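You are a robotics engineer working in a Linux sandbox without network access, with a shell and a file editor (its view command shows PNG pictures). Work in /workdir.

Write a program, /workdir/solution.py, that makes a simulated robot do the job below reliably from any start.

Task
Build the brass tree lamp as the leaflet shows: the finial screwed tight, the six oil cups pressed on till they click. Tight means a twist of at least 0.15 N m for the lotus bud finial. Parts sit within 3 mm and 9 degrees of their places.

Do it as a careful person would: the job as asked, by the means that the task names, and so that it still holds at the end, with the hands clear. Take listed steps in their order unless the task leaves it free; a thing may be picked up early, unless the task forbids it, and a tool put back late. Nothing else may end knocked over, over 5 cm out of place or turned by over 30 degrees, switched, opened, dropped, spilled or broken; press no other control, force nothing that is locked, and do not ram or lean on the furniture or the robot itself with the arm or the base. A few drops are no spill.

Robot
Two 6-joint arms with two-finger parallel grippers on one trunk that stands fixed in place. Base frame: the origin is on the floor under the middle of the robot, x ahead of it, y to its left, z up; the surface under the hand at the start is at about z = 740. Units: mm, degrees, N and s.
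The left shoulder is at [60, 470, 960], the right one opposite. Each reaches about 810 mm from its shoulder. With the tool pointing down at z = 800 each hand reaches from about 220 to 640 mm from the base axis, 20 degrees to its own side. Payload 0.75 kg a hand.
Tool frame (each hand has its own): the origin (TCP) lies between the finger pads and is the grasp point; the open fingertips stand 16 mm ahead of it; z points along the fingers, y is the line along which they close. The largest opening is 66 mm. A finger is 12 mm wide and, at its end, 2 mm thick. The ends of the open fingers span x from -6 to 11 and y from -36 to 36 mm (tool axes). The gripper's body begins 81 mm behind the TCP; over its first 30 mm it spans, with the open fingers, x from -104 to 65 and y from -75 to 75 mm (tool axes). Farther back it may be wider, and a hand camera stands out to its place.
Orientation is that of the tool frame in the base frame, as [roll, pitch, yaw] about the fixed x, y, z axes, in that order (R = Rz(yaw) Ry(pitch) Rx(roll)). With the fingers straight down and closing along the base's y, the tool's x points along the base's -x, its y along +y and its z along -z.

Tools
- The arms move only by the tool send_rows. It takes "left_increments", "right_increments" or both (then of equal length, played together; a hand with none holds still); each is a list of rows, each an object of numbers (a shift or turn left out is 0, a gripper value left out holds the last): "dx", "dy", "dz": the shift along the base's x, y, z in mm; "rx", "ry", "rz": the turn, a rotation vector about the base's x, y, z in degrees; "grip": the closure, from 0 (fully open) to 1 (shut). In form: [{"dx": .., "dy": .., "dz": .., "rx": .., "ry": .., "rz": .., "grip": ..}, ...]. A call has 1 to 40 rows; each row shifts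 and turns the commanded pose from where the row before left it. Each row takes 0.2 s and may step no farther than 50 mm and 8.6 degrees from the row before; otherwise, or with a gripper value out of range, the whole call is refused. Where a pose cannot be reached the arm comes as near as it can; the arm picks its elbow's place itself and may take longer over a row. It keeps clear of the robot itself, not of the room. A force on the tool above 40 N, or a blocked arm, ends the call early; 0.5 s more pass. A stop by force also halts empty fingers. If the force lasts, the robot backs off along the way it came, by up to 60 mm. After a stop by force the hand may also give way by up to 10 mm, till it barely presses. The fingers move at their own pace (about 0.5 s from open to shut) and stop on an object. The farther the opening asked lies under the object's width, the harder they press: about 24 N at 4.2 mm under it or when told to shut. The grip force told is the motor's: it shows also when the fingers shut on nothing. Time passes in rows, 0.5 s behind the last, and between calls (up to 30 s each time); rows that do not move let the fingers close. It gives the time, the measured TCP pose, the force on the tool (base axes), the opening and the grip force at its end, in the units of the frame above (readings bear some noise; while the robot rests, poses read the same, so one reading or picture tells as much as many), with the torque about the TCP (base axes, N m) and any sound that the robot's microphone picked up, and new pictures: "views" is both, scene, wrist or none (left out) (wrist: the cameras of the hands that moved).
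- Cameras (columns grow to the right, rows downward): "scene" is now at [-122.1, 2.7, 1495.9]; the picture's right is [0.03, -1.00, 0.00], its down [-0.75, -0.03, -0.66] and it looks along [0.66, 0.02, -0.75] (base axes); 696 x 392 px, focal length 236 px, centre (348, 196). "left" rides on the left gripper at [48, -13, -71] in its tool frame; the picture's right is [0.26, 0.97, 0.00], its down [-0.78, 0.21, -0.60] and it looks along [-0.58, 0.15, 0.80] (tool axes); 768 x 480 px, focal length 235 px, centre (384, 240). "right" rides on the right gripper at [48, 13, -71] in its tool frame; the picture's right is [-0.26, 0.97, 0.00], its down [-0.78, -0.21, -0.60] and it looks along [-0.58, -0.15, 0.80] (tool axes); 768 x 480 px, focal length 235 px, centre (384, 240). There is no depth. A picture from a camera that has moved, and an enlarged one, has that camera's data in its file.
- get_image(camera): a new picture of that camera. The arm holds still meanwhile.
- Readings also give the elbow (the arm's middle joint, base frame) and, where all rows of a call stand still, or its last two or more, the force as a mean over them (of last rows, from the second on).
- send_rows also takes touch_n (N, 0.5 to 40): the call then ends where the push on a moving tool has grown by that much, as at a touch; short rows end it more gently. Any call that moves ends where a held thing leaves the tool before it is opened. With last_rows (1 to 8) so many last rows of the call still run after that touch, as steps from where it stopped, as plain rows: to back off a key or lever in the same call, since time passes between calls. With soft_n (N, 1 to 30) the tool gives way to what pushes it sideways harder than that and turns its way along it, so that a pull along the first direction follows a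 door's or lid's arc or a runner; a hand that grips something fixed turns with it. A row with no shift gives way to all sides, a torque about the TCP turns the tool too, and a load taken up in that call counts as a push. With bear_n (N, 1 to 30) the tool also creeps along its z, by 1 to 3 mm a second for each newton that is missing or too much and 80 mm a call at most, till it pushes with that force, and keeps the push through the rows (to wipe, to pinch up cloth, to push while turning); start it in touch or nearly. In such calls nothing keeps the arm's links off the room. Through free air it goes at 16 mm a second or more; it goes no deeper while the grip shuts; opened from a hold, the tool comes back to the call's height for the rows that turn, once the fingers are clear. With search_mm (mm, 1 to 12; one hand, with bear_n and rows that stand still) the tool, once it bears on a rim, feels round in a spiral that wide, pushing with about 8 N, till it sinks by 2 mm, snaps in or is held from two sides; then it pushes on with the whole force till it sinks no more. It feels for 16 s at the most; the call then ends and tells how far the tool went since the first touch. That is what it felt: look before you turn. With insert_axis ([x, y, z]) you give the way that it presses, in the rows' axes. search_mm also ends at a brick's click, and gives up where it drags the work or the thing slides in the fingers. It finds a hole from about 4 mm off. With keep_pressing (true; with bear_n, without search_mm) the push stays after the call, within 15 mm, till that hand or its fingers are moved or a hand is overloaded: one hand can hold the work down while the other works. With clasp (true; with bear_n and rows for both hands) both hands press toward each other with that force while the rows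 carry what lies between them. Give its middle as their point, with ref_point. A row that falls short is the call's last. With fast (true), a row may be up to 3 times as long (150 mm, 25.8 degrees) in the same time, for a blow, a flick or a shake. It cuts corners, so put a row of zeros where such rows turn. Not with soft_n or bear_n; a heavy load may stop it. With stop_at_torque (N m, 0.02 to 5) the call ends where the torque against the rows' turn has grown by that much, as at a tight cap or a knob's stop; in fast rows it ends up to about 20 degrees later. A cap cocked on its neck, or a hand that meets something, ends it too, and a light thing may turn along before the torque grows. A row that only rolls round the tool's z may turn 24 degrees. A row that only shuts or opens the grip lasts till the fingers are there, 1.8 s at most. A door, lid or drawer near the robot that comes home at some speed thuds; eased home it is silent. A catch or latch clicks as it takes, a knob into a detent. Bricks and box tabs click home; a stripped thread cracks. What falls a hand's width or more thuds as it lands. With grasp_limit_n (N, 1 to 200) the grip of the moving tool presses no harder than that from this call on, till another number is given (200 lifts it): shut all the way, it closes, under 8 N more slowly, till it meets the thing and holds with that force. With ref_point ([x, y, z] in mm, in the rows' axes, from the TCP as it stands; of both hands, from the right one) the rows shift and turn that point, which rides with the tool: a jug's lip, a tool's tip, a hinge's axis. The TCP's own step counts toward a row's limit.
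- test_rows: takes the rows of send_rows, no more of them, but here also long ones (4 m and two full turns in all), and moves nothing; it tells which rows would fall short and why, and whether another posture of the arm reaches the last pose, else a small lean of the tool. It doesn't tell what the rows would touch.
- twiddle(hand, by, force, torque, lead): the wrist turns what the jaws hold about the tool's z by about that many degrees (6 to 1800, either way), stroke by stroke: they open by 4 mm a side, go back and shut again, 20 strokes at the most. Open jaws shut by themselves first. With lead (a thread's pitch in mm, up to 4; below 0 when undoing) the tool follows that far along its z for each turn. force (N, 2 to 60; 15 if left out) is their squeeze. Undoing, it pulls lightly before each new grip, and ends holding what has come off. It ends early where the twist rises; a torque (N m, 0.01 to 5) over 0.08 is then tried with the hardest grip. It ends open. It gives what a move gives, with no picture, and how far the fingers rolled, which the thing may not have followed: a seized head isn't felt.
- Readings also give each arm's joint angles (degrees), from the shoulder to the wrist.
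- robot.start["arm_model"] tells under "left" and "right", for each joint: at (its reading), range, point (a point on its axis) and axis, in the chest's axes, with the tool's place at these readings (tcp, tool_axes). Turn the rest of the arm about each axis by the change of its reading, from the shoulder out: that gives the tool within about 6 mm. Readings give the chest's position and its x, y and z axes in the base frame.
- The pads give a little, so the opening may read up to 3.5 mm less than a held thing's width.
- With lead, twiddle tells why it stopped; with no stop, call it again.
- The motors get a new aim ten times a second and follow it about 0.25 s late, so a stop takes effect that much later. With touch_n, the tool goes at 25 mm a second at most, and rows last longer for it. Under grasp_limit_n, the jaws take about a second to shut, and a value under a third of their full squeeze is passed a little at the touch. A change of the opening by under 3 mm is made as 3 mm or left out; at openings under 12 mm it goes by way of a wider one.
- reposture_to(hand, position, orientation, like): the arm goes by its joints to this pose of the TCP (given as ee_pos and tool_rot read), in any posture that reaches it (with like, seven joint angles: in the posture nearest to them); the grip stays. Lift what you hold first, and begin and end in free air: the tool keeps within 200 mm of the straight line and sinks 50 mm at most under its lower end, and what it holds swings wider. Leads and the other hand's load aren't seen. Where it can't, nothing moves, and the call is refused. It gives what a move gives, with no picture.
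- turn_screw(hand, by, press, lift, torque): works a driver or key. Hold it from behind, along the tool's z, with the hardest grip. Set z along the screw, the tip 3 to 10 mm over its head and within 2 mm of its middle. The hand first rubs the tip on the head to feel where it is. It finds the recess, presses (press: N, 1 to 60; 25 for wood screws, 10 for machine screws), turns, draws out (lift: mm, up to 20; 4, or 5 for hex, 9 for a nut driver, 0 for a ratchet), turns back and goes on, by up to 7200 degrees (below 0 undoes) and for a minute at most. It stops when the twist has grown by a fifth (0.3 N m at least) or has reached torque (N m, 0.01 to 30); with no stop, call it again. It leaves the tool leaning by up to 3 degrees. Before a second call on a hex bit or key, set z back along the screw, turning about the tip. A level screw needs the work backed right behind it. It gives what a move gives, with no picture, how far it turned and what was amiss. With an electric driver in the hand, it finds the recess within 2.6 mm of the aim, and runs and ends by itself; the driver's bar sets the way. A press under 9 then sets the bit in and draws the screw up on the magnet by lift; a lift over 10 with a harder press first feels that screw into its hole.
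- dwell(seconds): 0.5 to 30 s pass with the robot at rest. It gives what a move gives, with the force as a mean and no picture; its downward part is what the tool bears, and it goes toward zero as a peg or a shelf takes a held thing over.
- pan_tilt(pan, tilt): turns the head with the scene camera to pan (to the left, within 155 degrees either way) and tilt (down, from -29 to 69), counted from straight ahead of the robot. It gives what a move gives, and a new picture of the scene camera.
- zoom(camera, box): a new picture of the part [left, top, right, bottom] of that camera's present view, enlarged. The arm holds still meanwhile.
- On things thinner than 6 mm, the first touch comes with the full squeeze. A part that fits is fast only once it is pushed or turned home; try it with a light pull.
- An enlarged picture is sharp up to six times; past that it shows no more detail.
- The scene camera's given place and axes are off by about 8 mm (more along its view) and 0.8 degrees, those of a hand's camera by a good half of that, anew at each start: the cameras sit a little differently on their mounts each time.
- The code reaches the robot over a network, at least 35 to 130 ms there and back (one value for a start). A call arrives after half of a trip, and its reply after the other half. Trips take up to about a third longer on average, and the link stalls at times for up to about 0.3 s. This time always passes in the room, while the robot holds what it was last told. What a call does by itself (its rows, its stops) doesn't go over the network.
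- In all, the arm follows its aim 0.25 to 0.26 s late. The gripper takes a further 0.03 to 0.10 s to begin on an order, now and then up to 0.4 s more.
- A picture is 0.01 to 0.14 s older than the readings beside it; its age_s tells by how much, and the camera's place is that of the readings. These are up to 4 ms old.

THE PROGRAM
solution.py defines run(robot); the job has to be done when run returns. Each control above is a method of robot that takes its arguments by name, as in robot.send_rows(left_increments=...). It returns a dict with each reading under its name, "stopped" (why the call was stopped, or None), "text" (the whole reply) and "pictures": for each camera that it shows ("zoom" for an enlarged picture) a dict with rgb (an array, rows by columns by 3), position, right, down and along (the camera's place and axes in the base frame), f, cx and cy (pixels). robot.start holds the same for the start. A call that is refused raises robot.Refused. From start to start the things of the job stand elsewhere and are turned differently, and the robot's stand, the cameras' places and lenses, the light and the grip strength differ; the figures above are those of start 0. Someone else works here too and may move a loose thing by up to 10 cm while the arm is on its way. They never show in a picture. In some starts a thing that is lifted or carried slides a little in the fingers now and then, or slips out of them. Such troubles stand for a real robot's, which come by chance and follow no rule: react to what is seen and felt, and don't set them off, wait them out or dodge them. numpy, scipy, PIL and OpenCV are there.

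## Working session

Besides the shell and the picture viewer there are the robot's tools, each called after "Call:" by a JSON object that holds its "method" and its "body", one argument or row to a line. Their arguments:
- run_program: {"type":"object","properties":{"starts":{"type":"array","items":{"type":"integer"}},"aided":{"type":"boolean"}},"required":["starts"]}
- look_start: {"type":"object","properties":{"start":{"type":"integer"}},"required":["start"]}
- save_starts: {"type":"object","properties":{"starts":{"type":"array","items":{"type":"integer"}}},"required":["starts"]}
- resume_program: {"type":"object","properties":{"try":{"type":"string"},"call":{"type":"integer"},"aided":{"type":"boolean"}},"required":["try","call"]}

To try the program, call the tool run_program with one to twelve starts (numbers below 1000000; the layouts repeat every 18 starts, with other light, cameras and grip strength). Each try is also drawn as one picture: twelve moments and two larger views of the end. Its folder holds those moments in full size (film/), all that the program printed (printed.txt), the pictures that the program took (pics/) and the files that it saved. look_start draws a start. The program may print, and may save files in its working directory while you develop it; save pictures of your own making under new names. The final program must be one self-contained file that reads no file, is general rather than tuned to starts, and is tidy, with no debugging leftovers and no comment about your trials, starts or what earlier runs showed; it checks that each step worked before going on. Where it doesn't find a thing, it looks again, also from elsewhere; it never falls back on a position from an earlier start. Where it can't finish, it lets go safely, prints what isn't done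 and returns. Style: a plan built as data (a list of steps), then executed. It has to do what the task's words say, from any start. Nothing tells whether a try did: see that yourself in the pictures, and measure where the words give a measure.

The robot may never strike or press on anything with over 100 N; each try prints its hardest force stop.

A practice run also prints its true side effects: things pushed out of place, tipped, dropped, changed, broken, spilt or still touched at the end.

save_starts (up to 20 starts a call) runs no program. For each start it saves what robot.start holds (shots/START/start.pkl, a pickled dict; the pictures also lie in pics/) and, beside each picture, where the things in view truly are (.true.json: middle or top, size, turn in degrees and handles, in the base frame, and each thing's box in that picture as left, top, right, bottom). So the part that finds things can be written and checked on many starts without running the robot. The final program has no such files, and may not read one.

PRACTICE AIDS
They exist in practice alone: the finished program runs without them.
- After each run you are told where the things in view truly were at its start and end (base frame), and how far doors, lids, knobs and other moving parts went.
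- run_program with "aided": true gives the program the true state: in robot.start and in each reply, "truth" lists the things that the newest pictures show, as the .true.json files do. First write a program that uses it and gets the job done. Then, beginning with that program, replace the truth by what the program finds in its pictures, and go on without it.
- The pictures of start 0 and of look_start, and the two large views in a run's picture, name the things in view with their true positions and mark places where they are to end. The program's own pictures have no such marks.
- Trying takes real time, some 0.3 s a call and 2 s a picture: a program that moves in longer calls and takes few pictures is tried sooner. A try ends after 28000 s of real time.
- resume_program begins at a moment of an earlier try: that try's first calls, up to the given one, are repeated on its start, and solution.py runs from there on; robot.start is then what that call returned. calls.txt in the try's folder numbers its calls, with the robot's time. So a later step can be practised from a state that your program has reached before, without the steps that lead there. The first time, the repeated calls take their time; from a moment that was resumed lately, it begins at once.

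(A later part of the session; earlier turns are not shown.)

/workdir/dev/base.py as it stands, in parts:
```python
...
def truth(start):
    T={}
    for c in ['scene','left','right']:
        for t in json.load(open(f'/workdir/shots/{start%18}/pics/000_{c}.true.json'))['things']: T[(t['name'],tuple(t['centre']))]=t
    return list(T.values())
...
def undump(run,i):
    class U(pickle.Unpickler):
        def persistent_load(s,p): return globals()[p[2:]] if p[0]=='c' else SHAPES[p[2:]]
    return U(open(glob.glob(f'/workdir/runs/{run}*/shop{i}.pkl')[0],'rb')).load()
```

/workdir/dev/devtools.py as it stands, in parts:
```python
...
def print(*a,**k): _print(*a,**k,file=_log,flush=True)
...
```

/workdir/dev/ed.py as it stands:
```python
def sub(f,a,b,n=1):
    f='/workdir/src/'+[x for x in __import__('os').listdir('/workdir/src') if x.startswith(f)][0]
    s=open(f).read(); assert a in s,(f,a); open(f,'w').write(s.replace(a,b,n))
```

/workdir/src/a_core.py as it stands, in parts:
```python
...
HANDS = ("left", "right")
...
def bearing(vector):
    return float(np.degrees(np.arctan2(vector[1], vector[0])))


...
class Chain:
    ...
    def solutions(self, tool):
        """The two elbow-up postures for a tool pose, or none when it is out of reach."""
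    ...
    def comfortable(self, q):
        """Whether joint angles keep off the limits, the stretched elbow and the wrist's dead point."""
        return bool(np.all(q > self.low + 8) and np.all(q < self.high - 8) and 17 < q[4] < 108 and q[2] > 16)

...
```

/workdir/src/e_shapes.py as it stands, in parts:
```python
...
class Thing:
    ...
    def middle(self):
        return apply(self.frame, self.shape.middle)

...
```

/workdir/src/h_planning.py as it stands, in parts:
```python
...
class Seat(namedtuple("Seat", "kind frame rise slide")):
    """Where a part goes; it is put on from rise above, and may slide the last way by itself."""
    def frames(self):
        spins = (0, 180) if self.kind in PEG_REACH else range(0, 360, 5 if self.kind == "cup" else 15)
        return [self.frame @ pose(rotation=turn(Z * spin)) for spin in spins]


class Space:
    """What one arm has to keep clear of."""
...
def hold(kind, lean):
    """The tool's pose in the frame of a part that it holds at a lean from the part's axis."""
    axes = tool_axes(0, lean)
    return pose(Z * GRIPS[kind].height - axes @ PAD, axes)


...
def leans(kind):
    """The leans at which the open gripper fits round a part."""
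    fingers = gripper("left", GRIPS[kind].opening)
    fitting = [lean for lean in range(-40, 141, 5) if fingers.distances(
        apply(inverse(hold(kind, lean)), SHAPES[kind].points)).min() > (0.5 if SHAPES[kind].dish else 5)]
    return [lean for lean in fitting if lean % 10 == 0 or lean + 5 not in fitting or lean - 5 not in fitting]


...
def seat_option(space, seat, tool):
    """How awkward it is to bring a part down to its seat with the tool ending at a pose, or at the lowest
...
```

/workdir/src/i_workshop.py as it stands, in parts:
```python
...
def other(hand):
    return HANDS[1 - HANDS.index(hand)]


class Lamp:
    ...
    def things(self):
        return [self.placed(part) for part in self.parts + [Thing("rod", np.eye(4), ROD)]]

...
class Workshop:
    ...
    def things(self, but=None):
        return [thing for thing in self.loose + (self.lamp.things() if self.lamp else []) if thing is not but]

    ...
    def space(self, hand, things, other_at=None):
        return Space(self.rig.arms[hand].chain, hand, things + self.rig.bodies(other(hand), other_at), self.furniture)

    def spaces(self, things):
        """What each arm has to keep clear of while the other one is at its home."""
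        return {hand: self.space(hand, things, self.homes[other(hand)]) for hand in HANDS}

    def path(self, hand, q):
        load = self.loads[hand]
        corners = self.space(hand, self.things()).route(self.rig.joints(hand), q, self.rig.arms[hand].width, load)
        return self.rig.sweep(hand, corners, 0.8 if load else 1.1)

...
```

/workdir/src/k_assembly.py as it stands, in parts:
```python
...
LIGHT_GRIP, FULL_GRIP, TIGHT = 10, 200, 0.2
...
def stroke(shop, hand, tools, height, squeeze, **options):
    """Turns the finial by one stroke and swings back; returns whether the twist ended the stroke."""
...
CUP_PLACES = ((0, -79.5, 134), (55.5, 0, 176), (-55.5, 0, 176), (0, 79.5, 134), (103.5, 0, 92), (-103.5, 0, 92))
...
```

```bash
cd /workdir && cat src/f_fitting.py src/g_survey.py src/b_views.py
```

```text
# ---------------------------------------------------------------- fitting shapes to pictures

def brassiness(rgb):
    """From 0 for felt, wood and grey to 1 for brass."""
    red, green, blue = np.moveaxis(rgb, -1, 0)
    yellow = (0.74 * green - 0.076 * red - blue) / (0.16 * green + 5)
    glint = np.minimum((green - 185) / 25, (np.minimum(red, green) - blue - 22) / 15)
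    return np.clip(np.maximum(yellow, glint), 0, 1).astype(np.float32)


def hulls(thing, view, nearer_than=np.inf):
    """The outline of each piece in a view, as points in space and as pixels."""
    corners = thing.corners()
    pixels, depths, first = view.project(corners), view.depth(corners), 0
    for piece in thing.shape.pieces:
        span = np.s_[first:first + len(piece)]
        first += len(piece)
        if 3 < depths[span].min() < nearer_than:
            order = cv2.convexHull(pixels[span].astype(np.float32), returnPoints=False)[:, 0]
            yield corners[span][order], pixels[span][order]


def fill(mask, polygons):
    for polygon in polygons:
        cv2.fillConvexPoly(mask, np.clip((polygon - 0.5) * 8, -1e6, 1e6).round().astype(np.int32), 1, shift=3)
    return mask


def cover(view, things, nearer_than=np.inf):
    mask = np.zeros(view.rgb.shape[:2], np.uint8)
    return fill(mask, (pixels for thing in things for _, pixels in hulls(thing, view, nearer_than)))


def clear_sight(view, thing, others):
    """Where in a view neither the robot stands before a thing nor another thing before or behind it."""
    depth = view.depth(thing.middle)
    mask = cover(view, others) | cover(view, view.robot, depth + 5)
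    return 1 - cv2.dilate(mask, np.ones((2 * int(1.5 * view.focal / depth) + 3,) * 2, np.uint8))


def outline(thing, view, clear):
    """Points along the visible silhouette, with their outward directions in the picture."""
    scale = view.focal / view.depth(thing.middle)
    spacing = max(2.0, scale * (0.7 + thing.shape.radius / 50))
    pieces, points, normals = list(hulls(thing.face, view)), [np.zeros((0, 3))], [np.zeros((0, 2))]
    for corners, pixels in pieces:
        sides = np.roll(pixels, -1, axis=0) - pixels
        marks = np.concatenate([[0], np.cumsum(np.linalg.norm(sides, axis=1))])
        places = np.interp(np.arange(spacing / 2, marks[-1], spacing), marks, np.arange(len(marks)))
        side, share = places.astype(int), places[:, None] % 1
        points.append(corners[side] * (1 - share) + np.roll(corners, -1, axis=0)[side] * share)
        normals.append(unit(sides[side, ::-1] * [1, -1]))
    points, normals = np.concatenate(points), np.concatenate(normals)
    outside = view.project(points) + normals * max(1.5, 0.6 * scale)
    keep = view.inside(outside, 3 * scale + 1)
    columns, rows = outside[keep].astype(int).T
    body = fill(np.zeros_like(clear), (pixels for _, pixels in pieces))
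    keep[keep] = (body[rows, columns] == 0) & (clear[rows, columns] > 0)
    return points[keep], normals[keep]


def edge_offsets(view, points, normals, reach):
    """How far outward (mm) the brass ends at each point of an outline, and whether it ends there at all."""
    scale = view.focal / view.depth(points)[:, None]
    step = max(0.7 / scale.mean(), reach / 12)
    offsets = np.arange(-int(reach / step) - 4, int(reach / step) + 5) * step
    pixels = view.project(points)[:, None] + normals[:, None] * (offsets * scale)[..., None]
    brass = view.sample(view.brass, pixels) / 255
    drop = (brass[:, :-4] + brass[:, 1:-3] - brass[:, 3:-1] - brass[:, 4:]) / 2
    best = 1 + (drop * np.exp(-0.5 * (offsets[2:-2] / reach) ** 2))[:, 1:-1].argmax(axis=1)
    before, at, after = (drop[np.arange(len(best)), best + shift] for shift in (-1, 0, 1))
    between_samples = np.clip((after - before) / np.maximum(2 * (2 * at - before - after), 1e-3), -0.5, 0.5)
    return offsets[2:-2][best] + between_samples * step, at > 0.3


def edge_slopes(view, points, normals, middle):
    """How each outline point moves outward with a shift (mm) or a turn (degrees) about the middle."""
    flat = (view.project(points) - view.centre) / view.focal
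    outward = np.column_stack([normals, -(flat * normals).sum(axis=1)]) @ view.frame[:3, :3].T
    return np.column_stack([outward, np.radians(np.cross(points - middle, outward))])


def doubt(shifts, turns, axes=np.eye(3)):
    """The covariance of a pose that may be off by so much along and about three axes."""
    return block_diag(*[axes @ np.diag(np.square(three, dtype=float)) @ axes.T for three in (shifts, turns)])


def view_doubt(view, point):
    """How far (mm) a calibrated view may show a point off its place."""
    return 0.2 + 0.002 * length(point - view.eye)


class Fit:
    """The poses of things, refined together on the edges of their silhouettes in several views.

    Each view may shift as a whole, so how the things stand to each other comes out best."""

    def __init__(self, guesses, views, others, reaches=(5, 3, 2, 1.2), marks=None):
        """guesses: (thing, how far its pose may be off, see doubt); marks: for some views, a point on the first thing's axis and where it is seen."""
        starts, self.views = [thing for thing, _ in guesses], views
        self.things = [Thing(thing.kind, thing.frame, thing.shape) for thing in starts]
        self.clear = {(part, index): clear_sight(view, thing, others + starts[:part] + starts[part + 1:])
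                      for part, thing in enumerate(starts) for index, view in enumerate(views)
                      if view.shows(thing.middle, thing.shape.radius)}
        self.posed = 6 * len(starts)
        self.covariance = block_diag(*[spread for _, spread in guesses],
                                     *[view_doubt(view, starts[-1].middle) ** 2 * np.eye(2) for view in views])
        prior, self.values = np.linalg.inv(self.covariance), np.zeros(len(self.covariance))
        self.found, self.sought = np.zeros((2, len(starts)))
        marked = [self.marked(index, *marks[view]) for index, view in enumerate(views) if view in (marks or {})]
        for reach in reaches:
            self.sought[:] = 0
            blocks = marked + [block for key in self.clear for block in self.edges(*key, reach)]
            if not blocks:
                return
            slope, offset, grain, owner = map(np.concatenate, zip(*blocks))
            for tolerance in (reach, reach / 2, reach / 3, reach / 3):
                miss = (offset - slope @ self.values) / np.maximum(tolerance, grain)
                trust = 0.3 / grain ** 2 / (1 + miss ** 2 * (owner >= 0)) ** 2
                self.covariance = np.linalg.inv((slope.T * trust) @ slope + prior)
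                self.values = self.covariance @ (slope.T * trust) @ offset
            for thing, start, six in zip(self.things, starts, self.values[:self.posed].reshape(-1, 6)):
                thing.frame = shifted(turned(start.frame, six[3:], start.middle), six[:3])
            agreement = np.exp(-0.5 * ((offset - slope @ self.values) / (1.3 * grain)) ** 2)
            self.found = np.array([agreement[owner == part].sum() for part in range(len(starts))])

    def slopes(self, part, index, points, normals):
        slope = np.zeros((len(points), len(self.values)))
        slope[:, 6 * part:6 * part + 6] = edge_slopes(self.views[index], points, normals, self.things[part].middle)
        slope[:, self.posed + 2 * index:self.posed + 2 * index + 2] = normals
        return slope

    def marked(self, index, point, seen):
        view = self.views[index]
        along = unit(view.project(point + Z) - view.project(point))
        normal = np.array([along[1], -along[0]])
        offset = (view.project(seen) - view.project(point)) @ normal * view.depth(point) / view.focal
        return self.slopes(0, index, point[None], normal[None]), [offset], [0.06], [-1]

    def edges(self, part, index, reach):
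        thing, view = self.things[part], self.views[index]
        shift = self.values[self.posed + 2 * index:self.posed + 2 * index + 2]
        points, normals = outline(thing, view, self.clear[part, index])
        if len(points) >= 5:
            self.sought[part] += len(points)
            offset, seen = edge_offsets(view, points + view.frame[:3, :2] @ shift, normals,
                                        reach + 1.5 * thing.shape.rough)
            slope = self.slopes(part, index, points[seen], normals[seen])
            grain = 0.3 + thing.shape.rough + 0.4 * view.depth(thing.middle) / view.focal
            yield slope, offset[seen] + slope @ self.values, np.full(len(slope), grain), np.full(len(slope), part)

    @property
    def thing(self):
        return self.things[-1]

    @property
    def support(self):
        """The share of the last thing's outline that the pictures bear out."""
        return self.found[-1] / (self.sought[-1] + 15)


def brass_areas(thing, view, clear):
    """Areas (square mm) in a view: of a thing's visible silhouette, of brass in it, of brass just round it."""
    scale = view.focal / view.depth(thing.middle)
    pixels = view.project(thing.corners())
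    low = np.clip(pixels.min(axis=0) - 6 * scale, 0, view.size - 1).astype(int)
    high = np.clip(pixels.max(axis=0) + 6 * scale, low + 1, view.size).astype(int)
    window = np.s_[low[1]:high[1], low[0]:high[0]]
    body, brass, clear = cover(view, [thing.face])[window], view.brass[window] / 255, clear[window]
    away = cv2.distanceTransform(1 - body, cv2.DIST_L2, 3) / scale
    return np.array([(body * clear).sum(), (body * clear * brass).sum(),
                     (((away > 1) & (away < 5)) * clear * brass).sum()]) / scale ** 2


# ---------------------------------------------------------------- the steel rod

ACROSS_STEP = 0.1
ACROSS = np.arange(-160, 161) * ACROSS_STEP


def rod_edges(view, axis, others):
    """How strong the edges that run along the rod are, at each distance across it; None where it is hidden."""
    across = unit(np.cross(Z, axis[0] - view.eye))
    pixels = view.project(axis[:, None] + across * ACROSS[:, None])
    hidden = cover(view, others + view.robot, view.depth(axis).max())
    middle = pixels[:, 80:-80]
    good = view.inside(middle, 2).all(axis=1) & ~view.sample(hidden, middle).any(axis=1) & (view.depth(axis) > 30)
    if good.sum() < 16:
        return None
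    colours = np.log(view.sample(view.rgb, pixels[good]).astype(np.float32) + 20)
    blur = max(0.12, 0.5 * view.depth(axis[good]).mean() / view.focal) / ACROSS_STEP
    steps = np.gradient(cv2.GaussianBlur(colours, (0, 0), blur, sigmaY=4), axis=1)
    strength = np.sqrt(np.abs(steps).sum(axis=-1)).mean(axis=0)
    return strength / np.median(strength) - 1, across, axis[good].mean(axis=0)


def rod_score(strength, eye, across, point, yaws):
    """How well edges fit the square rod's corners, for each yaw and each shift across."""
    angles = np.radians(yaws[:, None] + [45, 135, 225, 315])
    corners = 2 ** 0.5 * ROD_HALF * np.dstack([np.cos(angles), np.sin(angles)])
    sight = (point - eye)[:2]
    depths = 1 + corners @ sight / (sight @ sight)
    places = corners @ across[:2] / depths
    left, right = places.min(axis=1), places.max(axis=1)
    front = places[np.arange(len(yaws)), depths.argmin(axis=1)]
    first, last, middle = (np.interp(place[:, None] + ACROSS[80:-80], ACROSS, strength)
                           for place in (left, right, front))
    apart = np.clip(np.minimum(front - left, right - front), 0, 1)[:, None]
    return 2 * np.sqrt(np.maximum(first, 0) * np.maximum(last, 0)) + 0.4 * apart * middle


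def sight_rod(frame, bare_from, views, others, yaws):
    """The rod's yaw, and for each view that shows it a point of its axis and where that is seen."""
    axis = apply(frame, Z * np.arange(bare_from + 3, ROD_SHOULDER - 3, 0.8)[:, None])
    edges = {view: rod_edges(view, axis, others) for view in views if len(axis)}
    edges = {view: found for view, found in edges.items() if found}
    scores = {view: rod_score(strength, view.eye, across, point, yaws)
              for view, (strength, across, point) in edges.items()}
    if not scores:
        return None, {}
    best = sum(score.max(axis=1) for score in scores.values()).argmax()
    if DEBUG: print('rod',[(v.camera,yaws[s.max(1).argmax()].round(1),s[best].max().round(1),ACROSS[80+s[best].argmax()].round(1)) for v,s in scores.items()])
    return yaws[best], {view: (point, point + across * ACROSS[80 + scores[view][best].argmax()])
                        for view, (_, across, point) in edges.items() if scores[view][best].max() > 1.0}


# ---------------------------------------------------------------- finding the parts on the table

SURVEY_STEP, SURVEY_HEIGHT = 2.0, 758.0


class Mat:
    def __init__(self, scene_views):
        box = mat_box(top_view(scene_views, table_points(2.0, MAT), 8))
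        corners = TABLE_AREA[0] + 2.0 * cv2.boxPoints(box)[:, ::-1].astype(float)
        self.centre, sides = corners.mean(axis=0), corners[[1, 3]] - corners[0]
        self.axes, self.half = unit(sides), np.linalg.norm(sides, axis=1) / 2 + 3
        outline = self.centre + (self.half * [[1, 1], [1, -1], [-1, -1], [-1, 1]]) @ self.axes
        self.piece = np.array([[x, y, z] for x, y in outline for z in (TABLE - 50, MAT)])

    def inset(self, points):
        """How far inside the mat's edge points lie."""
        return (self.half - np.abs((points[..., :2] - self.centre) @ self.axes.T)).min(axis=-1)

    def floor(self, points):
        return np.where(self.inset(points) > 0, MAT, TABLE)

    def lay(self, shape, spot, axes):
        """The pose of a shape that lies with its middle over a spot."""
        lowest = ((shape.corners - shape.middle) @ axes[2]).min()
        return pose(np.array([*spot[:2], self.floor(np.asarray(spot)) - lowest]) - axes @ shape.middle, axes)

    def gap(self, thing):
        """How far a thing's lowest point is above what it lies on."""
        corners = thing.corners()
        return (corners[:, 2] - self.floor(corners)).min()

    def straddled_by(self, thing):
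        insets = self.inset(thing.corners())
        return insets.min() < 4 and insets.max() > -4


def find_leaflet(scene_views, mat):
    """A wedge round the leaflet, which stands behind the mat and leans away from the robot."""
    points = table_points(2.0, TABLE)
    colours = top_view(scene_views, points, 8)
    red, blue = tints(colours)
    white = (np.abs(red) < 0.14) & (blue > -0.3) & (colours[..., 1] > 0.9 * np.median(colours[mat.inset(points) > 0, 1]))
    white &= (points[..., 0] > mat.centre[0]) & (mat.inset(points) < 0) & (np.abs(points[..., 1] - mat.centre[1]) < 330)
    white = cv2.morphologyEx(np.uint8(white), cv2.MORPH_OPEN, np.ones((4, 4)))
    columns = np.flatnonzero(white.sum(axis=0) > 8)
    if len(columns) < 40:
        return []
    x, y, _ = points[white.argmax(axis=0)[columns], columns].T
    slope = np.median((x[30:] - x[:-30]) / (y[30:] - y[:-30]))
    front = np.median(x - slope * y)
    ends = y[np.abs(x - slope * y - front) < 6][[0, -1]] + [-15, 15]
    return [np.array([[front + slope * end + back, end, height]
                      for end in ends for back, height in ((-5, TABLE), (45, 985), (250, TABLE))])]


def ways_to_lie(thing):
    """For each way that a part can lie, the axes at each yaw that looks different."""
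    for pitch, roll in thing.shape.rests:
        if thing.kind in PEG_REACH:
            yaws = np.arange(0, 180, 400 / thing.shape.radius)
        elif 0 < pitch < 170:
            yaws = np.arange(0, 180 if thing.kind == "bead" else 360, 24)
        else:
            yaws = np.arange(0, 72, 12) if thing.kind == "top bowl" else [0]
        yield [turn(Z * yaw) @ turn(Y * pitch) @ turn(X * roll) for yaw in yaws]


def flattened(things, view, origin):
    """The outlines of things as cells (column, row) of a top view."""
    return [((view.hit(pixels, SURVEY_HEIGHT)[:, :2] - origin) / SURVEY_STEP + 0.5)[:, ::-1]
            for thing in things for _, pixels in hulls(thing, view) if view.rays(pixels)[:, 2].max() < -0.1]


def best_match(thing, view, evidence, origin):
    """Slides a thing over a top view: its best score, and where its middle is then."""
    flats = flattened([thing], view, origin)
    low, high = np.floor(np.concatenate(flats).min(axis=0)), np.ceil(np.concatenate(flats).max(axis=0))
    stamp = fill(np.zeros((high - low + 1)[::-1].astype(int), np.uint8), [flat - low for flat in flats])
    if np.any(np.array(stamp.shape) > evidence.shape):
        return -np.inf, thing.middle
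    _, score, _, cell = cv2.minMaxLoc(cv2.matchTemplate(evidence, stamp.astype(np.float32), cv2.TM_CCORR))
    return score, thing.middle + [*((cell - low)[::-1] * SURVEY_STEP), 0]


def rest_fit(thing, views, others, mat):
    """Fits a part that lies on the table, where at the mat's edge it may lean; returns it with its merit."""
    on_edge = mat.straddled_by(thing)
    tilt = 15 if on_edge else 4 if thing.tilt > 20 else 0.3
    fit = Fit([(thing, doubt([5, 5, 6 if on_edge else 1.2], [tilt, tilt, 20]))], views, others,
              (8, 6, 4, 3, 2, 1.2) if on_edge else (6, 4, 2, 1.2))
    seen, brass, beside = sum((brass_areas(fit.thing, views[index], clear) for (_, index), clear in fit.clear.items()),
                              np.zeros(3))
    fit.merit = fit.support ** 0.5 * max(2.5 * brass - 1.5 * seen - beside, 0)
    if abs(mat.gap(fit.thing)) > (6 if on_edge else 4):
        fit.merit *= 0.6
    if (fit.thing.tilt > 35) != (thing.kind == "finial"):
        fit.merit *= 0.92
    return fit


def sharpest(views, point, count):
    """The views that show a place on the table best."""
    clear = [view for view in views if view.depth(point) > 25 and view.inside(view.project(point), 10)
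             and angle(view.eye - point, Z) < 70 and not view.hides(point)]
    return sorted(clear, key=lambda view: length(point - view.eye) / view.focal)[:count]


def identify(spot, view, evidence, origin, views, others, kinds, mat):
    """The fit of the kind of part, and way to lie, that explains a patch of brass best."""
    guesses = []
    for kind in kinds:
        shape = SHAPES[kind]
        for turns in ways_to_lie(Thing(kind, np.eye(4))):
            matches = sorted(((*best_match(Thing(kind, mat.lay(shape, spot, axes)), view, evidence, origin), axes)
                              for axes in turns), key=lambda match: -match[0])
            guesses += [(score, Thing(kind, mat.lay(shape, middle, axes))) for score, middle, axes in matches[:2]]
    least = max(0.6 * max(score for score, _ in guesses), 40)
    fits = [rest_fit(thing, views, others, mat) for score, thing in guesses if score > least]
    if DEBUG>1: print('   ',[(f.thing.kind,round(f.thing.tilt),round(f.support,2),round(f.merit)) for f in sorted(fits,key=lambda f:-f.merit)[:5]])
    return max(fits, key=lambda fit: fit.merit, default=None)


def survey(spotters, helpers, known, wanted, mat, blind=()):
    """Finds wanted parts (a Counter of kinds) as brass that the known things don't explain.

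    The spotters are pictures from one place; the helpers, from other places, serve to tell parts apart."""
    points, view = table_points(SURVEY_STEP, SURVEY_HEIGHT), spotters[0]
    colours = top_view(spotters, points, 3 * SURVEY_STEP)
    brass = cv2.morphologyEx(brassiness(colours), cv2.MORPH_CLOSE, np.ones((3, 3)))
    unseen = colours.sum(axis=-1) == 0

    def shadow(things, margin):
        return grown(fill(np.zeros(brass.shape, np.uint8), flattened(things, view, TABLE_AREA[0])), margin)

    found, tried, known = [], np.zeros(brass.shape, bool), list(known)
    unseen |= shadow(view.robot + list(blind), 1)
    while kinds := list(wanted - Counter(thing.kind for thing in found)):
        evidence = np.where(shadow(known, 1) | unseen, -0.15, 2 * brass - 1).astype(np.float32)
        solid = cv2.morphologyEx(np.uint8((evidence > 0) & ~tried), cv2.MORPH_OPEN, np.ones((3, 3)))
        count, labels, stats, centres = cv2.connectedComponentsWithStats(solid)
        if count < 2 or stats[1:, cv2.CC_STAT_AREA].max() < 60:
            break
        label = 1 + stats[1:, cv2.CC_STAT_AREA].argmax()
        left, top, wide, high, _ = stats[label]
        row, column = max(top - 70, 0), max(left - 70, 0)
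        window = np.s_[row:top + high + 70, column:left + wide + 70]
        spot = np.append(TABLE_AREA[0] + centres[label, ::-1] * SURVEY_STEP, SURVEY_HEIGHT)
        views = sorted(spotters, key=lambda view: np.abs(view.project(spot) / view.size - 0.5).max())[:1]
        fit = identify(spot, view, np.where(grown(labels[window] == label, 3), evidence[window],
                                            np.minimum(evidence[window], 0.4)),
                       TABLE_AREA[0] + np.array([row, column]) * SURVEY_STEP,
                       views + sharpest(helpers, spot, 3), known, kinds, mat)
        if DEBUG: print(stats[label,4],fit and (fit.thing.kind,fit.thing.middle.round(),round(fit.thing.tilt),round(fit.support,2),fit.sought))
        if fit and fit.support > 0.3 and fit.merit > 0 and (shadow([fit.thing], 1) & (labels == label)).sum() > 30:
            found.append(fit.thing)
            known += [fit.thing] + [Thing("rod", fit.thing.frame, ROD)] * (fit.thing.kind == "foot")
        else:
            tried |= labels == label
    return found


# ---------------------------------------------------------------- pictures

TABLE, MAT = 740.0, 749.0
TABLE_AREA = np.array([[220.0, -620.0], [800.0, 620.0]])


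class View:
    """A picture with the camera's pose as read (given) and as calibrated (frame)."""

    def __init__(self, camera, picture, gains, q=None):
        self.camera, self.q, self.robot = camera, q, []
        self.rgb = cv2.transform(np.ascontiguousarray(picture["rgb"], np.uint8), np.diag(gains))
        self.size = np.array(self.rgb.shape[1::-1])
        self.focal, self.centre = picture["f"], np.array([picture["cx"], picture["cy"]])
        axes = np.column_stack([picture["right"], picture["down"], picture["along"]])
        self.given = self.frame = pose(picture["position"], Rotation.from_matrix(axes).as_matrix())

    @property
    def eye(self):
        return self.frame[:3, 3]

    @cached_property
    def brass(self):
        return np.uint8(255 * brassiness(smooth(self.rgb, 0.7)))

    def shows(self, point, radius):
        depth = self.depth(point)
        return depth > 25 and bool(self.inside(self.project(point), -0.5 * radius * self.focal / depth))

    def hides(self, point):
        """Whether the robot stands between the camera and a point."""
        ray = np.linspace(self.eye + 15 * unit(point - self.eye), point, 120)
        return any(body.shape.distances(apply(inverse(body.frame), ray)).min() < 0 for body in self.robot)

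    def depth(self, points):
        return (points - self.eye) @ self.frame[:3, 2]

    def project(self, points):
        local = (points - self.eye) @ self.frame[:3, :3]
        return local[..., :2] / np.maximum(local[..., 2:], 1.0) * self.focal + self.centre

    def rays(self, pixels):
        flat = (pixels - self.centre) / self.focal
        return flat @ self.frame[:3, :2].T + self.frame[:3, 2]

    def hit(self, pixels, height):
        """Where the rays through these pixels meet a level plane."""
        rays = self.rays(pixels)
        return self.eye + rays * ((height - self.eye[2]) / rays[..., 2])[..., None]

    def inside(self, pixels, margin=0):
        return np.all((pixels >= margin) & (pixels <= self.size - margin), axis=-1)

    def sample(self, image, pixels):
        spots = (pixels - 0.5).astype(np.float32)
        return cv2.remap(image, spots[..., 0], spots[..., 1], cv2.INTER_LINEAR)


def smooth(image, sigma):
    return cv2.GaussianBlur(image.astype(np.float32), (0, 0), sigma)


def table_points(step, height):
    rows, columns = np.indices(((TABLE_AREA[1] - TABLE_AREA[0]) / step).astype(int))
    return np.dstack([TABLE_AREA[0, 0] + rows * step, TABLE_AREA[0, 1] + columns * step,
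                      np.full(rows.shape, height)])


def top_view(views, points, coarsest):
    """Colours of the table at a grid of points, blended from the views that show them sharply enough."""
    step = length(points[0, 1, :2] - points[0, 0, :2])
    total, weight = np.zeros(points.shape, np.float32), np.zeros(points.shape[:2], np.float32)
    for view in views:
        pixels = view.project(points)
        offset = points - view.eye
        grain = np.linalg.norm(offset, axis=-1) * view.depth(points) / -offset[..., 2] / view.focal
        good = view.inside(pixels, 2) & (grain > 0) & (grain < coarsest)
        if good.any():
            blur = max(0.3, 0.4 * step / np.median(grain[good]))
            colours = view.sample(smooth(view.rgb, blur), pixels)
            fade = good * np.minimum(pixels, view.size - pixels).min(axis=-1).astype(np.float32)
            total += colours * fade[..., None]
            weight += fade
    return total / np.maximum(weight, 1e-6)[..., None]


def tints(rgb):
    """Logarithms of red over green and of blue over green."""
    logs = np.log(rgb.astype(np.float32) + 2)
    return logs[..., 0] - logs[..., 1], logs[..., 2] - logs[..., 1]


def white_balance(pictures):
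    """Gains that give the felt of the mat the same colour in every camera."""
    pixels = np.concatenate([cv2.blur(rgb, (3, 3))[::3, ::3].reshape(-1, 3) for rgb in pictures])
    red, blue = tints(pixels)
    felt = (red < -0.2) & (blue > -0.6) & (pixels[:, 1] > 35)
    if felt.sum() < 100:
        return np.ones(3, np.float32)
    return np.exp([-0.4 - np.median(red[felt]), 0, -0.32 - np.median(blue[felt])]).astype(np.float32)


def felt_and_wood(rgb):
    red, blue = tints(rgb)
    plain = (blue > -0.62) & (rgb[..., 1] > 20)
    return plain & (red < -0.22), plain & (red > 0.17) & (red > -0.65 * blue)


def grown(mask, pixels):
    size = 2 * int(round(pixels)) + 1
    return cv2.dilate(mask.astype(np.uint8), cv2.getStructuringElement(cv2.MORPH_ELLIPSE, (size, size))) > 0
```

```bash
cd /workdir && cat dev/base.py dev/lay.py dev/t7.py dev/proxy.py dev/show.py build.py lg; ./lg 029 200 | tail -12; ls runs/029_start5 | head -30
```

```text
import sys,glob,pickle,json,time
sys.path.insert(0,'/workdir/dev')
for _f in sorted(glob.glob('/workdir/src/*.py')): exec(compile(open(_f).read(),_f,'exec'))
from proxy import load
np.set_printoptions(precision=2,suppress=True,linewidth=200)
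import os
if os.path.exists("/workdir/m.png") and "keep" not in sys.argv: os.remove("/workdir/m.png")
def save(fn,im): cv2.imwrite('/workdir/'+fn,np.ascontiguousarray(np.clip(im[...,::-1] if im.ndim==3 else im,0,255).astype('u1')))
def rd(r,h): return pose(r[h+'_ee_pos'],Rotation.from_euler('xyz',r[h+'_tool_rot'],degrees=True).as_matrix())
def truth(start):
    T={}
    for c in ['scene','left','right']:
        for t in json.load(open(f'/workdir/shots/{start%18}/pics/000_{c}.true.json'))['things']: T[(t['name'],tuple(t['centre']))]=t
    return list(T.values())
def views_of(L):
    ch={h:Chain(h,L[0]['r']) for h in HANDS};V=[];last=None;gains={c:white_balance([p['rgb']]) for c,p in L[0]['r']['pictures'].items()}
    for e in L:
        if 'r' not in e: continue
        if 'left_ee_pos' in e['r']: last=e['r']
        for c,p in e['r']['pictures'].items():
            cam=e['kw']['camera'] if c=='zoom' else c
            q=None if cam=='scene' else ch[cam].nearest(rd(last,cam),np.delete(last[cam+'_joint angles'],2)*ch[cam].signs)
            v=View(cam,p,gains[cam],q);v.zoom=c=='zoom';v.n=e['n'];v.file=p['file'];v.reading=last;V.append(v)
    return ch,V
def grid(ims,cols):
    h=max(i.shape[0] for i in ims);w=max(i.shape[1] for i in ims);o=np.zeros((h*((len(ims)+cols-1)//cols),w*cols,3),'u1')
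    for k,i in enumerate(ims):
        i=np.dstack([i]*3) if i.ndim==2 else i
        o[k//cols*h:k//cols*h+i.shape[0],k%cols*w:k%cols*w+i.shape[1]]=np.clip(i,0,255)
    return o
def snaps(run,pat='*'):
    out={}
    for f in sorted(glob.glob(f'/workdir/runs/{run}/v_{pat}.pkl')):
        v=View.__new__(View);v.__dict__=pickle.load(open(f,'rb'));v.rgb=v.rgb.astype('f4');out[f.split('/v_')[1][:-4]]=v
    return out
from scipy.optimize import least_squares
KIND={'tree lamp foot':'foot','brass drip plate':'drip plate','brass spacer bead':'bead','long cross arm':'long arm','middle cross arm':'middle arm','short cross arm':'short arm','brass top bowl':'top bowl','lotus bud finial':'finial','brass oil cup':'cup'}
def draw(v,things,size=None,crop=None,colour=(255,0,255)):
    im=np.clip((v.rgb/255)**.8*255,0,255).astype('u1');k=2;im=cv2.resize(im,None,fx=k,fy=k)
    for t in things:
        m=fill(np.zeros(im.shape[:2],'u1'),(p*k for _,p in hulls(t,v)));cv2.drawContours(im,cv2.findContours(m,cv2.RETR_LIST,cv2.CHAIN_APPROX_NONE)[0],-1,colour if t.kind not in('gripper','links') else (0,255,255),1)
    if crop is not None:
        c=v.project(crop[0])*k;r=crop[1]*v.focal/v.depth(crop[0])*k;M=np.array([[1,0,-c[0]+r],[0,1,-c[1]+r]])*size/(2*r)
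        return cv2.warpAffine(im,M,(size,size),flags=cv2.INTER_AREA)
    return im if size is None else cv2.resize(im,size,interpolation=cv2.INTER_AREA)
class Replay:
    """a Rig fed from a log"""
    def __init__(s,run):
        s.L=load(run);s.start=s.L[0]['r'];s.rig=Rig(s);f=f'/workdir/runs/{run}/cal.pkl'
        s.rig.calibration.joints,s.rig.calibration.mounts=pickle.load(open(f if os.path.exists(f) else f'/workdir/runs/007_{run[4:]}/cal.pkl','rb'));s.V=[]
        for e in s.L[1:]:
            if 'r' not in e: continue
            if 'left_ee_pos' in e['r']: [a.read(e['r']) for a in s.rig.arms.values()]
            for c,p in e['r']['pictures'].items():
                v=s.rig.view(e['kw']['camera'] if c=='zoom' else c,p);v.n=e['n'];v.zoom=c=='zoom';v.tools={h:s.rig.tool(h) for h in HANDS};s.V.append(v)
def loadsnaps(run,n0,n1=None):
    d=glob.glob(f'/workdir/runs/{run}*')[0];out=[];st=load(run,rgb=False)[0]['r'];ch={h:Chain(h,st) for h in HANDS}
    for f in sorted(glob.glob(d+'/v_*.pkl'),key=lambda f:int(f.split('/v_')[1].split('_')[0])):
        n=int(f.split('/v_')[1].split('_')[0])
        if n0<=n<=(n1 or n0):
            v=View.__new__(View);v.__dict__=pickle.load(open(f,'rb'));v.n=n;v.robot=[]
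            for h in HANDS:
                e,w,t=ch[h].links(v.qs[h]);v.robot+=[Thing('gripper',t,gripper(h,round(v.widths[h]))),Thing('links',np.eye(4),Shape([tube(ch[h].shoulder,e,42),tube(e,w,42)]))]
            v.things=[Thing(k,f) for k,f in v.things];out.append(v)
    return out
def undump(run,i):
    class U(pickle.Unpickler):
        def persistent_load(s,p): return globals()[p[2:]] if p[0]=='c' else SHAPES[p[2:]]
    return U(open(glob.glob(f'/workdir/runs/{run}*/shop{i}.pkl')[0],'rb')).load()
from base import *
def true_thing(t):
    k=KIND[t['name']];sh=SHAPES[k]
    if k=='foot': return Thing(k,pose([*t['centre'][:2],749],turn(Z*t['yaw'])))
    if k in PEG_REACH: R=turn(Z*t['yaw'])
    elif t['tilt']>30: R=turn(Z*t['yaw'])@turn(Y*t['tilt'])
    elif t['tilt']>3: R=turn(X*t['tilt'])
    else: R=turn(Z*t['yaw'])
    return Thing(k,pose(t['centre']-R@sh.middle,R))
class Stub: pass
def fake_shop(s):
    r=Stub();r.start=pickle.load(open(f'/workdir/shots/{s}/start.pkl','rb'));shop=Workshop(r);T=[true_thing(t) for t in truth(s)]
    v=shop.rig.lenses['scene'];shop.mat=Mat([v]);shop.leaflet=[]
    c=shop.mat.centre;fx=c[0]+shop.mat.half.min()+30
    shop.leaflet=[np.array([[fx+b,c[1]+e,h] for e in(-200,200) for b,h in((-5,TABLE),(45,985),(250,TABLE))])]
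    shop.furniture=Shape([block((0,1200),(-900,900),(600,TABLE)),PLATFORM,shop.mat.piece]+shop.leaflet)
    shop.lamp=Lamp([t for t in T if t.kind=='foot'][0].frame);shop.loose=[t for t in T if t.kind!='foot'];shop.choose_homes()
    return shop
STACK=[('drip plate',32,0),('bead',50,0),('long arm',76,0),('bead',92,0),('middle arm',118,90),('bead',134,0),('short arm',160,0),('bead',176,0),('top bowl',202,0),('finial',218,0)]
from lay import *
DEBUG=0
for s in map(int,sys.argv[1:]):
  t0=time.time();shop=fake_shop(s);f0=shop.lamp.frame
  yaw=max((0,90),key=lambda y:abs((f0@pose(rotation=turn(Z*y)))[1,0]));shop.lamp.frame=f0@pose(rotation=turn(Z*yaw));out=[]
  for k,h,y in STACK[:-1]:
    seat=Step(k,None,h,y).seat(shop.lamp);o=k.split()[0][:2]+':'
    try:
      for i in range(4):
        f=choose(shop,seat);shop.loose.remove(f.thing);o+=f"{f.take.hand[0]}{angle(-f.take.tool[:3,2],f.thing.frame[:3,2]):.0f}"+('^' if f.take.above else '')+'(%.0f)'%f.cost
        if f.via is None: break
        shop.loose.append(f.via);o+='>'
    except Trouble as e: o+='FAIL'
    out.append(o);shop.lamp.parts.append(Thing(k,pose(Z*h,turn(Z*y))))
  print(s,'%.0fs'%(time.time()-t0),' '.join(out),flush=True)
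import pickle, time, cv2, os, numpy as np
class Proxy:
    """records every call and its pictures (own/NNN_cam.png)"""
    def __init__(s,robot):
        s._r=robot;s.start=robot.start;s.Refused=robot.Refused;s._f=open('log.pkl','wb');s._n=0;os.makedirs('own',exist_ok=True);s._rec('start',{},robot.start,0)
    def _rec(s,name,kw,r,dt):
        r=dict(r);pics=r.get('pictures') or {};r['pictures']={}
        for c,p in pics.items():
            fn='own/%04d_%s.png'%(s._n,c);cv2.imwrite(fn,np.ascontiguousarray(p['rgb'][...,::-1]),[cv2.IMWRITE_PNG_COMPRESSION,1]);r['pictures'][c]=dict(p,rgb=fn)
        pickle.dump(dict(n=s._n,name=name,kw=kw,r=r,dt=dt),s._f);s._f.flush()
    def note(s,name,**kw): pickle.dump(dict(n=s._n,name=name,note=kw),s._f);s._f.flush()
    def __getattr__(s,name):
        fn=getattr(s._r,name)
        def call(**kw):
            t=time.time();r=fn(**kw);s._n+=1;s._rec(name,kw,r,time.time()-t);return r
        return call
def load(run,rgb=True):
    import glob
    d=sorted(glob.glob(f'/workdir/runs/{run}')+glob.glob(f'/workdir/runs/{run}_*'))[0];L=[]
    with open(d+'/log.pkl','rb') as f:
        while True:
            try: L.append(pickle.load(f))
            except (EOFError,pickle.UnpicklingError): break
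    nums=iter(sorted({f[:3] for f in os.listdir(d+'/pics')})) if os.path.isdir(d+'/pics') else None
    for e in L:
        pics=e.get('r',{}).get('pictures',{})
        if pics and not os.path.isdir(d+'/own'): k=next(nums)
        for p in pics.values():
            p['file']=d+'/'+p['rgb'] if p['rgb'].startswith('own') else d+'/pics/'+k+p['rgb'][3:]
            if rgb: p['rgb']=cv2.imread(p['file'])[...,::-1].copy()
    return L
from base import *
V=loadsnaps(sys.argv[1],int(sys.argv[2]),int(sys.argv[3]));w=int(sys.argv[4]) if len(sys.argv)>4 else 440
print([(v.n,v.camera) for v in V])
save('m.png',grid([draw(v,v.things,(w,w*5//8)) for v in V],1320//w))
import sys,glob,re
src=''.join(open(f).read() for f in sorted(glob.glob('/workdir/src/*.py')))
if len(sys.argv)>1:
    src+='\n'+open('/workdir/dev/devtools.py').read()+'\n'+open('/workdir/dev/'+sys.argv[1]+'.py').read()
else:
    src=''.join(l for l in src.splitlines(True) if 'DEBUG' not in l)
open('/workdir/solution.py','w').write(src)
#!/bin/bash
sed 's/np.float64//g; s/np.int64//g; s/array//g; s/  */ /g' /workdir/runs/$1*/log.txt | cut -c1-${2:-260}
STEP 11 set_on_peg cup call 820 cpu 12
 choose cup [ 468. -190. 763.] {'r50': ((2.0), (3.5), 0), 'r60': ((4.5), (2.0), 0)}
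 slide [-0.2 1. -0.1] [-0. -0.3 0.1] {'rest': 2} 
 closely cup ['left', 'right'] [ 467.7 -188.3 762.9] [-0.7 2.2 0.3] 0.1 0.84 [155.] 1500
 slide [-1.1 1.7 -0.3] [ 0. -0.3 0.3] {'rest': 2} 
 closely cup ['right'] [ 468.7 -189.3 761.5] [ 1. -1. -1.4] 0.0 0.79 [119.] 819
 slide [-0.1 0.2 -0.7] [-0.1 -0.3 0.3] {'rest': 2} 
 slide [-0. -0.7 -0.9] [ 0.1 -0.1 -0.3] {'rest': 2} 
 gripped 35.2 [ 0.23 -0.33 -0.08]
 slide [ 0.6 0.1 -1.9] [ 0.2 0.1 -0.4] {'rest': 0} 
 slide [ 0.7 0.5 -2.4] [ 0.1 0.1 -0.4] {} 
TROUBLE the cup can't be seated as it is held
calls.txt
film
film.png
log.pkl
log.txt
own
pics
printed.txt
shop10.pkl
shop11.pkl
shop9.pkl
solution.py
v_545_left.pkl
v_545_right.pkl
v_545_scene.pkl
v_549_left.pkl
v_549_right.pkl
v_549_scene.pkl
v_563_left.pkl
v_563_right.pkl
v_563_scene.pkl
v_569_left.pkl
v_569_right.pkl
v_569_scene.pkl
v_831_left.pkl
v_831_right.pkl
v_833_right.pkl
```

```bash
cd /workdir && cat > dev/t32.py <<'E'
from base import *
DEBUG=0
shop=undump('029',11)
print(shop.lamp.frame[:3,3],bearing(shop.lamp.frame[:3,0]),[(t.kind,t.middle.round()) for t in shop.loose])
for place in CUP_PLACES:
  peg=shop.lamp.peg(place);seat=Seat('cup',peg.frame,9,0);sp=shop.spaces(shop.lamp.things())
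  print(place,peg.middle.round())
  for h in HANDS:
    for lean in leans('cup'):
      o=[(round(bearing(f[:3,0])),round(seat_option(sp[h],seat,f@hold('cup',lean)).cost,1)) for f in seat.frames()]
      o=[x for x in o if x[1]<99]
      if o: print('  ',h,lean,len(o),o[0][0],o[-1][0],min(o,key=lambda x:x[1]))
E
cd dev && time python3 t32.py | sed 's/np.float64//g'
```

```text
[529.58   2.86 748.86] 69.0 [('cup', array([ 472., -403.,  754.])), ('cup', array([ 467., -263.,  763.])), ('cup', array([ 468., -190.,  763.])), ('cup', array([ 393., -188.,  762.])), ('cup', array([389., -20., 763.])), ('cup', array([ 417., -393.,  754.]))]
(0, -79.5, 134) [604. -26. 887.]
   right 50 1 79 79 (79, (3.5))
   right 60 3 74 84 (84, (2.0))
   right 70 4 69 84 (84, (1.7))
   right 80 4 69 64 (79, (1.7))
   right 90 3 69 64 (74, (1.7))
   right 100 2 69 64 (69, (2.3))
(55.5, 0, 176) [549.  55. 929.]
   left -40 6 84 109 (89, (2.4))
   left -30 3 94 104 (99, (3.6))
   left 30 2 -81 -76 (-81, (2.8))
   left 40 6 -96 -71 (-91, (2.1))
   left 50 7 -101 -71 (-96, (1.7))
   left 60 8 -106 -71 (-101, (1.7))
   left 70 7 -106 -76 (-101, (1.8))
   left 80 6 -101 -76 (-101, (1.9))
   left 90 6 -101 -76 (-101, (1.8))
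   left 100 5 -96 -76 (-96, (2.1))
   left 110 4 -91 -76 (-91, (2.3))
   left 120 1 -76 -76 (-76, (3.3))
(-55.5, 0, 176) [510. -49. 929.]
   right -40 10 -126 -81 (-111, (2.0))
   right -30 10 -126 -81 (-111, (2.1))
   right -20 7 -121 -91 (-111, (2.3))
   right 20 10 69 64 (69, (1.3))
   right 30 13 69 64 (69, (1.1))
   right 40 13 69 64 (69, (1.2))
   right 50 10 69 64 (69, (1.3))
   right 60 9 69 64 (69, (1.5))
   right 70 10 69 64 (69, (1.8))
   right 80 10 69 64 (69, (1.9))
   right 90 8 69 64 (69, (1.9))
   right 100 9 69 64 (69, (2.1))
   right 110 8 69 64 (69, (2.2))
(0, 79.5, 134) [455.  31. 887.]
   left -40 24 84 -151 (179, (1.4))
   left -30 22 89 -151 (-176, (1.5))
   left -20 19 99 -151 (-166, (1.6))
   left -10 15 109 -161 (179, (1.9))
   left 10 17 -61 19 (-51, (1.2))
   left 20 22 -76 29 (-61, (1.0))
   left 30 24 -86 29 (-61, (1.0))
   left 40 25 -91 29 (-76, (1.2))
   left 50 20 -96 29 (-81, (1.3))
   left 60 22 -106 29 (-6, (1.4))
   left 70 27 -111 29 (-91, (1.5))
   left 80 25 -116 24 (9, (1.5))
   left 90 22 -116 19 (19, (1.5))
   left 100 18 -111 14 (9, (1.6))
   left 110 13 -101 4 (-96, (1.7))
   left 120 6 -86 -11 (-86, (1.8))
   right -40 12 169 -136 (179, (1.6))
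   right -30 9 179 -141 (-176, (1.8))
   right -20 6 -166 -141 (-161, (2.3))
   right 20 3 19 29 (24, (2.1))
   right 30 9 -1 39 (14, (1.2))
   right 40 12 -6 49 (29, (1.1))
   right 50 11 -11 39 (4, (1.3))
   right 60 10 -11 34 (-6, (1.4))
   right 70 15 69 64 (-11, (1.5))
   right 80 14 69 64 (-11, (1.5))
   right 90 12 69 39 (-6, (1.6))
   right 100 9 69 34 (4, (1.6))
   right 110 4 14 29 (14, (1.8))
(103.5, 0, 92) [567.  99. 845.]
   left -40 15 79 154 (84, (1.5))
   left -30 12 79 134 (84, (1.7))
   left -20 9 89 129 (99, (1.9))
   left 20 8 -86 -51 (-66, (1.2))
   left 30 13 -101 -41 (-66, (1.1))
   left 40 14 -101 -36 (-76, (1.2))
   left 50 11 -101 -51 (-76, (1.3))
   left 60 12 -101 -21 (-91, (1.4))
   left 70 14 -96 -16 (-96, (1.5))
   left 80 12 -96 -16 (-96, (1.6))
   left 90 8 -86 -16 (-86, (1.6))
   left 100 6 -76 -16 (-76, (1.8))
(-103.5, 0, 92) [492. -94. 845.]
   left 60 2 -21 -16 (-16, (1.8))
   left 70 3 -26 -16 (-16, (1.6))
   left 80 2 -26 -21 (-21, (1.8))
   right -40 25 164 -56 (-91, (1.3))
   right -30 26 174 -51 (-81, (1.4))
   right -20 23 -176 -46 (-66, (1.4))
   right -10 17 -161 -61 (-76, (1.7))
   right 0 5 -126 -106 (-126, (3.1))
   right 10 8 94 44 (39, (1.3))
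   right 20 25 69 64 (29, (1.0))
   right 30 27 69 64 (69, (1.1))
   right 40 24 69 64 (69, (1.3))
   right 50 23 69 64 (79, (1.4))
   right 60 26 69 64 (84, (1.5))
   right 70 26 69 64 (104, (1.5))
   right 80 23 69 64 (94, (1.6))
   right 90 19 69 64 (99, (1.6))
   right 100 14 69 14 (94, (1.7))
   right 110 7 69 9 (84, (1.8))
real	0m13.442s
user	0m25.410s
sys	0m0.199s
```

```bash
cd /workdir && cat dev/ed.py && python3 - <<'E'
import sys;sys.path.insert(0,'dev')
from ed import sub
sub('a','''    def comfortable(self, q):
        """Whether joint angles keep off the limits, the stretched elbow and the wrist's dead point."""
        return bool(np.all(q > self.low + 8) and np.all(q < self.high - 8) and 17 < q[4] < 108 and q[2] > 16)

    def posture(self, tool):
        return next((q for q in self.solutions(tool)[:1] if self.comfortable(q)), None)
''','''    def spare(self, q):
        """By how much joint angles keep off the limits, the stretched elbow and the wrist's dead point."""
        return min((q - self.low).min() - 8, (self.high - q).min() - 8, q[4] - 17, 108 - q[4], q[2] - 16)

    def posture(self, tool, slack):
        return next((q for q in self.solutions(tool)[:1] if self.spare(q) > -slack), None)
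''')
sub('h','''    """What one arm has to keep clear of."""

    def __init__(self, chain, hand, things, furniture):
        self.chain, self.hand, self.furniture = chain, hand, furniture
''','''    """What one arm has to keep clear of; slack: how far it may eat into the margins that plans keep."""

    def __init__(self, chain, hand, things, furniture, slack=0.0):
        self.chain, self.hand, self.furniture, self.slack = chain, hand, furniture, slack
''')
sub('h','self.chain.comfortable(q) and','self.chain.spare(q) > 0 and')
sub('h','postures.append(self.chain.posture(tool))','postures.append(self.chain.posture(tool, self.slack))')
sub('h','''            if gap < least:
                return np.inf
        return 12 / gap + (15 / postures[:, 4].min()) ** 2 + (25 / postures[:, 2].min()) ** 2 \\
            + (np.abs(postures[:, [3, 5]]).max() / 150) ** 2''','''            if gap < least - self.slack / 2:
                return np.inf
        return (11 / gap) ** 1.5 + (15 / postures[:, 4].min()) ** 2 + (25 / postures[:, 2].min()) ** 2 \\
            + (np.abs(postures[:, [3, 5]]).max() / 150) ** 2 + max(3 - min(map(self.chain.spare, postures)), 0) / 4''')
sub('i','''    def space(self, hand, things, other_at=None):
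        return Space(self.rig.arms[hand].chain, hand, things + self.rig.bodies(other(hand), other_at), self.furniture)

    def spaces(self, things):
        """What each arm has to keep clear of while the other one is at its home."""
        return {hand: self.space(hand, things, self.homes[other(hand)]) for hand in HANDS}
''','''    def space(self, hand, things, other_at=None, slack=3.0):
        bodies = self.rig.bodies(other(hand), other_at)
        return Space(self.rig.arms[hand].chain, hand, things + bodies, self.furniture, slack)

    def spaces(self, things):
        """For plans: what each arm has to keep clear of while the other one is at its home."""
        return {hand: self.space(hand, things, self.homes[other(hand)], 0.0) for hand in HANDS}
''')
sub('i','q = self.rig.arms[hand].chain.posture(tool)','q = self.rig.arms[hand].chain.posture(tool, 6.0)')
E
grep -n "comfortable\|\.posture(" src/*.py | grep -v "shop.posture\|self.posture"; cd dev; python3 - <<'E'
from base import *
for s in range(18):
    T=truth(s);f=[t for t in T if 'foot' in t['name']][0];print(s,f['centre'][:2],round(45+(f['yaw']-45)%90),end=' | ')
E
```

```text
def sub(f,a,b,n=1):
    f='/workdir/src/'+[x for x in __import__('os').listdir('/workdir/src') if x.startswith(f)][0]
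    s=open(f).read(); assert a in s,(f,a); open(f,'w').write(s.replace(a,b,n))
src/h_planning.py:98:            postures.append(self.chain.posture(tool, self.slack))
src/i_workshop.py:92:        q = self.rig.arms[hand].chain.posture(tool, 6.0)
0 [463.0, 141.0] 87 | 1 [518.0, 42.0] 89 | 2 [480.0, 15.0] 90 | 3 [460.0, 28.0] 89 | 4 [478.0, 24.0] 90 | 5 [529.0, 3.0] 69 | 6 [478.0, -70.0] 90 | 7 [376.0, 115.0] 108 | 8 [473.0, 13.0] 90 | 9 [431.0, -126.0] 81 | 10 [473.0, -44.0] 59 | 11 [468.0, 33.0] 84 | 12 [484.0, -72.0] 94 | 13 [462.0, 89.0] 90 | 14 [479.0, -160.0] 91 | 15 [527.0, 1.0] 90 | 16 [414.0, 34.0] 80 | 17 [530.0, -35.0] 90 | 
```

```bash
cd /workdir && python3 - <<'E'
import sys;sys.path.insert(0,'dev')
from ed import sub
sub('k','''        if DEBUG: [stroke(shop, hand, tools, 0, FULL_GRIP, stop_at_torque=t) for t in (.2,.25,.3,.35,.4)]
''','')
E
echo "029_start5 11" > dev/resume.txt; python3 build.py exp7
```

```text
(no output)
```

Call:
{"method": "resume_program", "body": {
  "try": "029_start5",
  "call": 820,
  "aided": true
}}

```text
start 5: the program ran to its end; ended at 1189 s after 63 calls; force stops 0; side effects: none; picture: runs/030_start5/film.png
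truly, at the start (base frame, mm): tree lamp foot middle [529.0, 3.0, 864.0], turned -111.0 degrees; brass drip plate middle [590.0, -155.0, 758.0], turned -90.0 degrees; brass spacer bead middle [579.0, 367.0, 762.0], turned 76.0 degrees; long cross arm middle [510.0, 145.0, 761.0], turned 0.0 degrees; brass spacer bead middle [454.0, 306.0, 762.0], turned -139.0 degrees; middle cross arm middle [525.0, 215.0, 761.0], turned 0.0 degrees; brass spacer bead middle [497.0, 360.0, 762.0], turned -101.0 degrees; short cross arm middle [605.0, 294.0, 761.0], turned 179.0 degrees; brass spacer bead middle [349.0, 269.0, 762.0], turned 77.0 degrees; brass top bowl middle [584.0, -285.0, 757.0], turned 18.0 degrees; lotus bud finial middle [584.0, -368.0, 762.0], turned -72.0 degrees; brass oil cup middle [416.0, -393.0, 755.0], turned 0.0 degrees; brass oil cup middle [466.0, -262.0, 762.0], turned 42.0 degrees; brass oil cup middle [473.0, -402.0, 754.0], turned -101.0 degrees; brass oil cup middle [468.0, -189.0, 762.0], turned -30.0 degrees; brass oil cup middle [389.0, -17.0, 762.0], turned -154.0 degrees
truly, at the end (base frame, mm): tree lamp foot middle [527.0, 5.0, 864.0], turned -115.0 degrees; brass drip plate middle [527.0, 5.0, 790.0], turned 13.0 degrees; brass spacer bead middle [526.0, 6.0, 896.0], turned -17.0 degrees; long cross arm middle [527.0, 5.0, 837.0], turned 65.0 degrees; brass spacer bead middle [527.0, 5.0, 812.0], turned -29.0 degrees; middle cross arm middle [528.0, 5.0, 879.0], turned -25.0 degrees; brass spacer bead middle [527.0, 5.0, 938.0], turned -1.0 degrees; short cross arm middle [527.0, 5.0, 921.0], turned -115.0 degrees; brass spacer bead middle [528.0, 5.0, 854.0], turned 117.0 degrees; brass top bowl middle [527.0, 5.0, 959.0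], turned 82.0 degrees; lotus bud finial middle [527.0, 5.0, 990.0], turned 127.0 degrees; brass oil cup middle [416.0, -393.0, 755.0], turned 0.0 degrees; brass oil cup middle [466.0, -262.0, 762.0], turned 42.0 degrees; brass oil cup middle [473.0, -402.0, 754.0], turned -101.0 degrees; brass oil cup middle [594.0, -80.0, 764.0], turned -138.0 degrees; brass oil cup middle [389.0, -17.0, 762.0], turned -154.0 degrees
```

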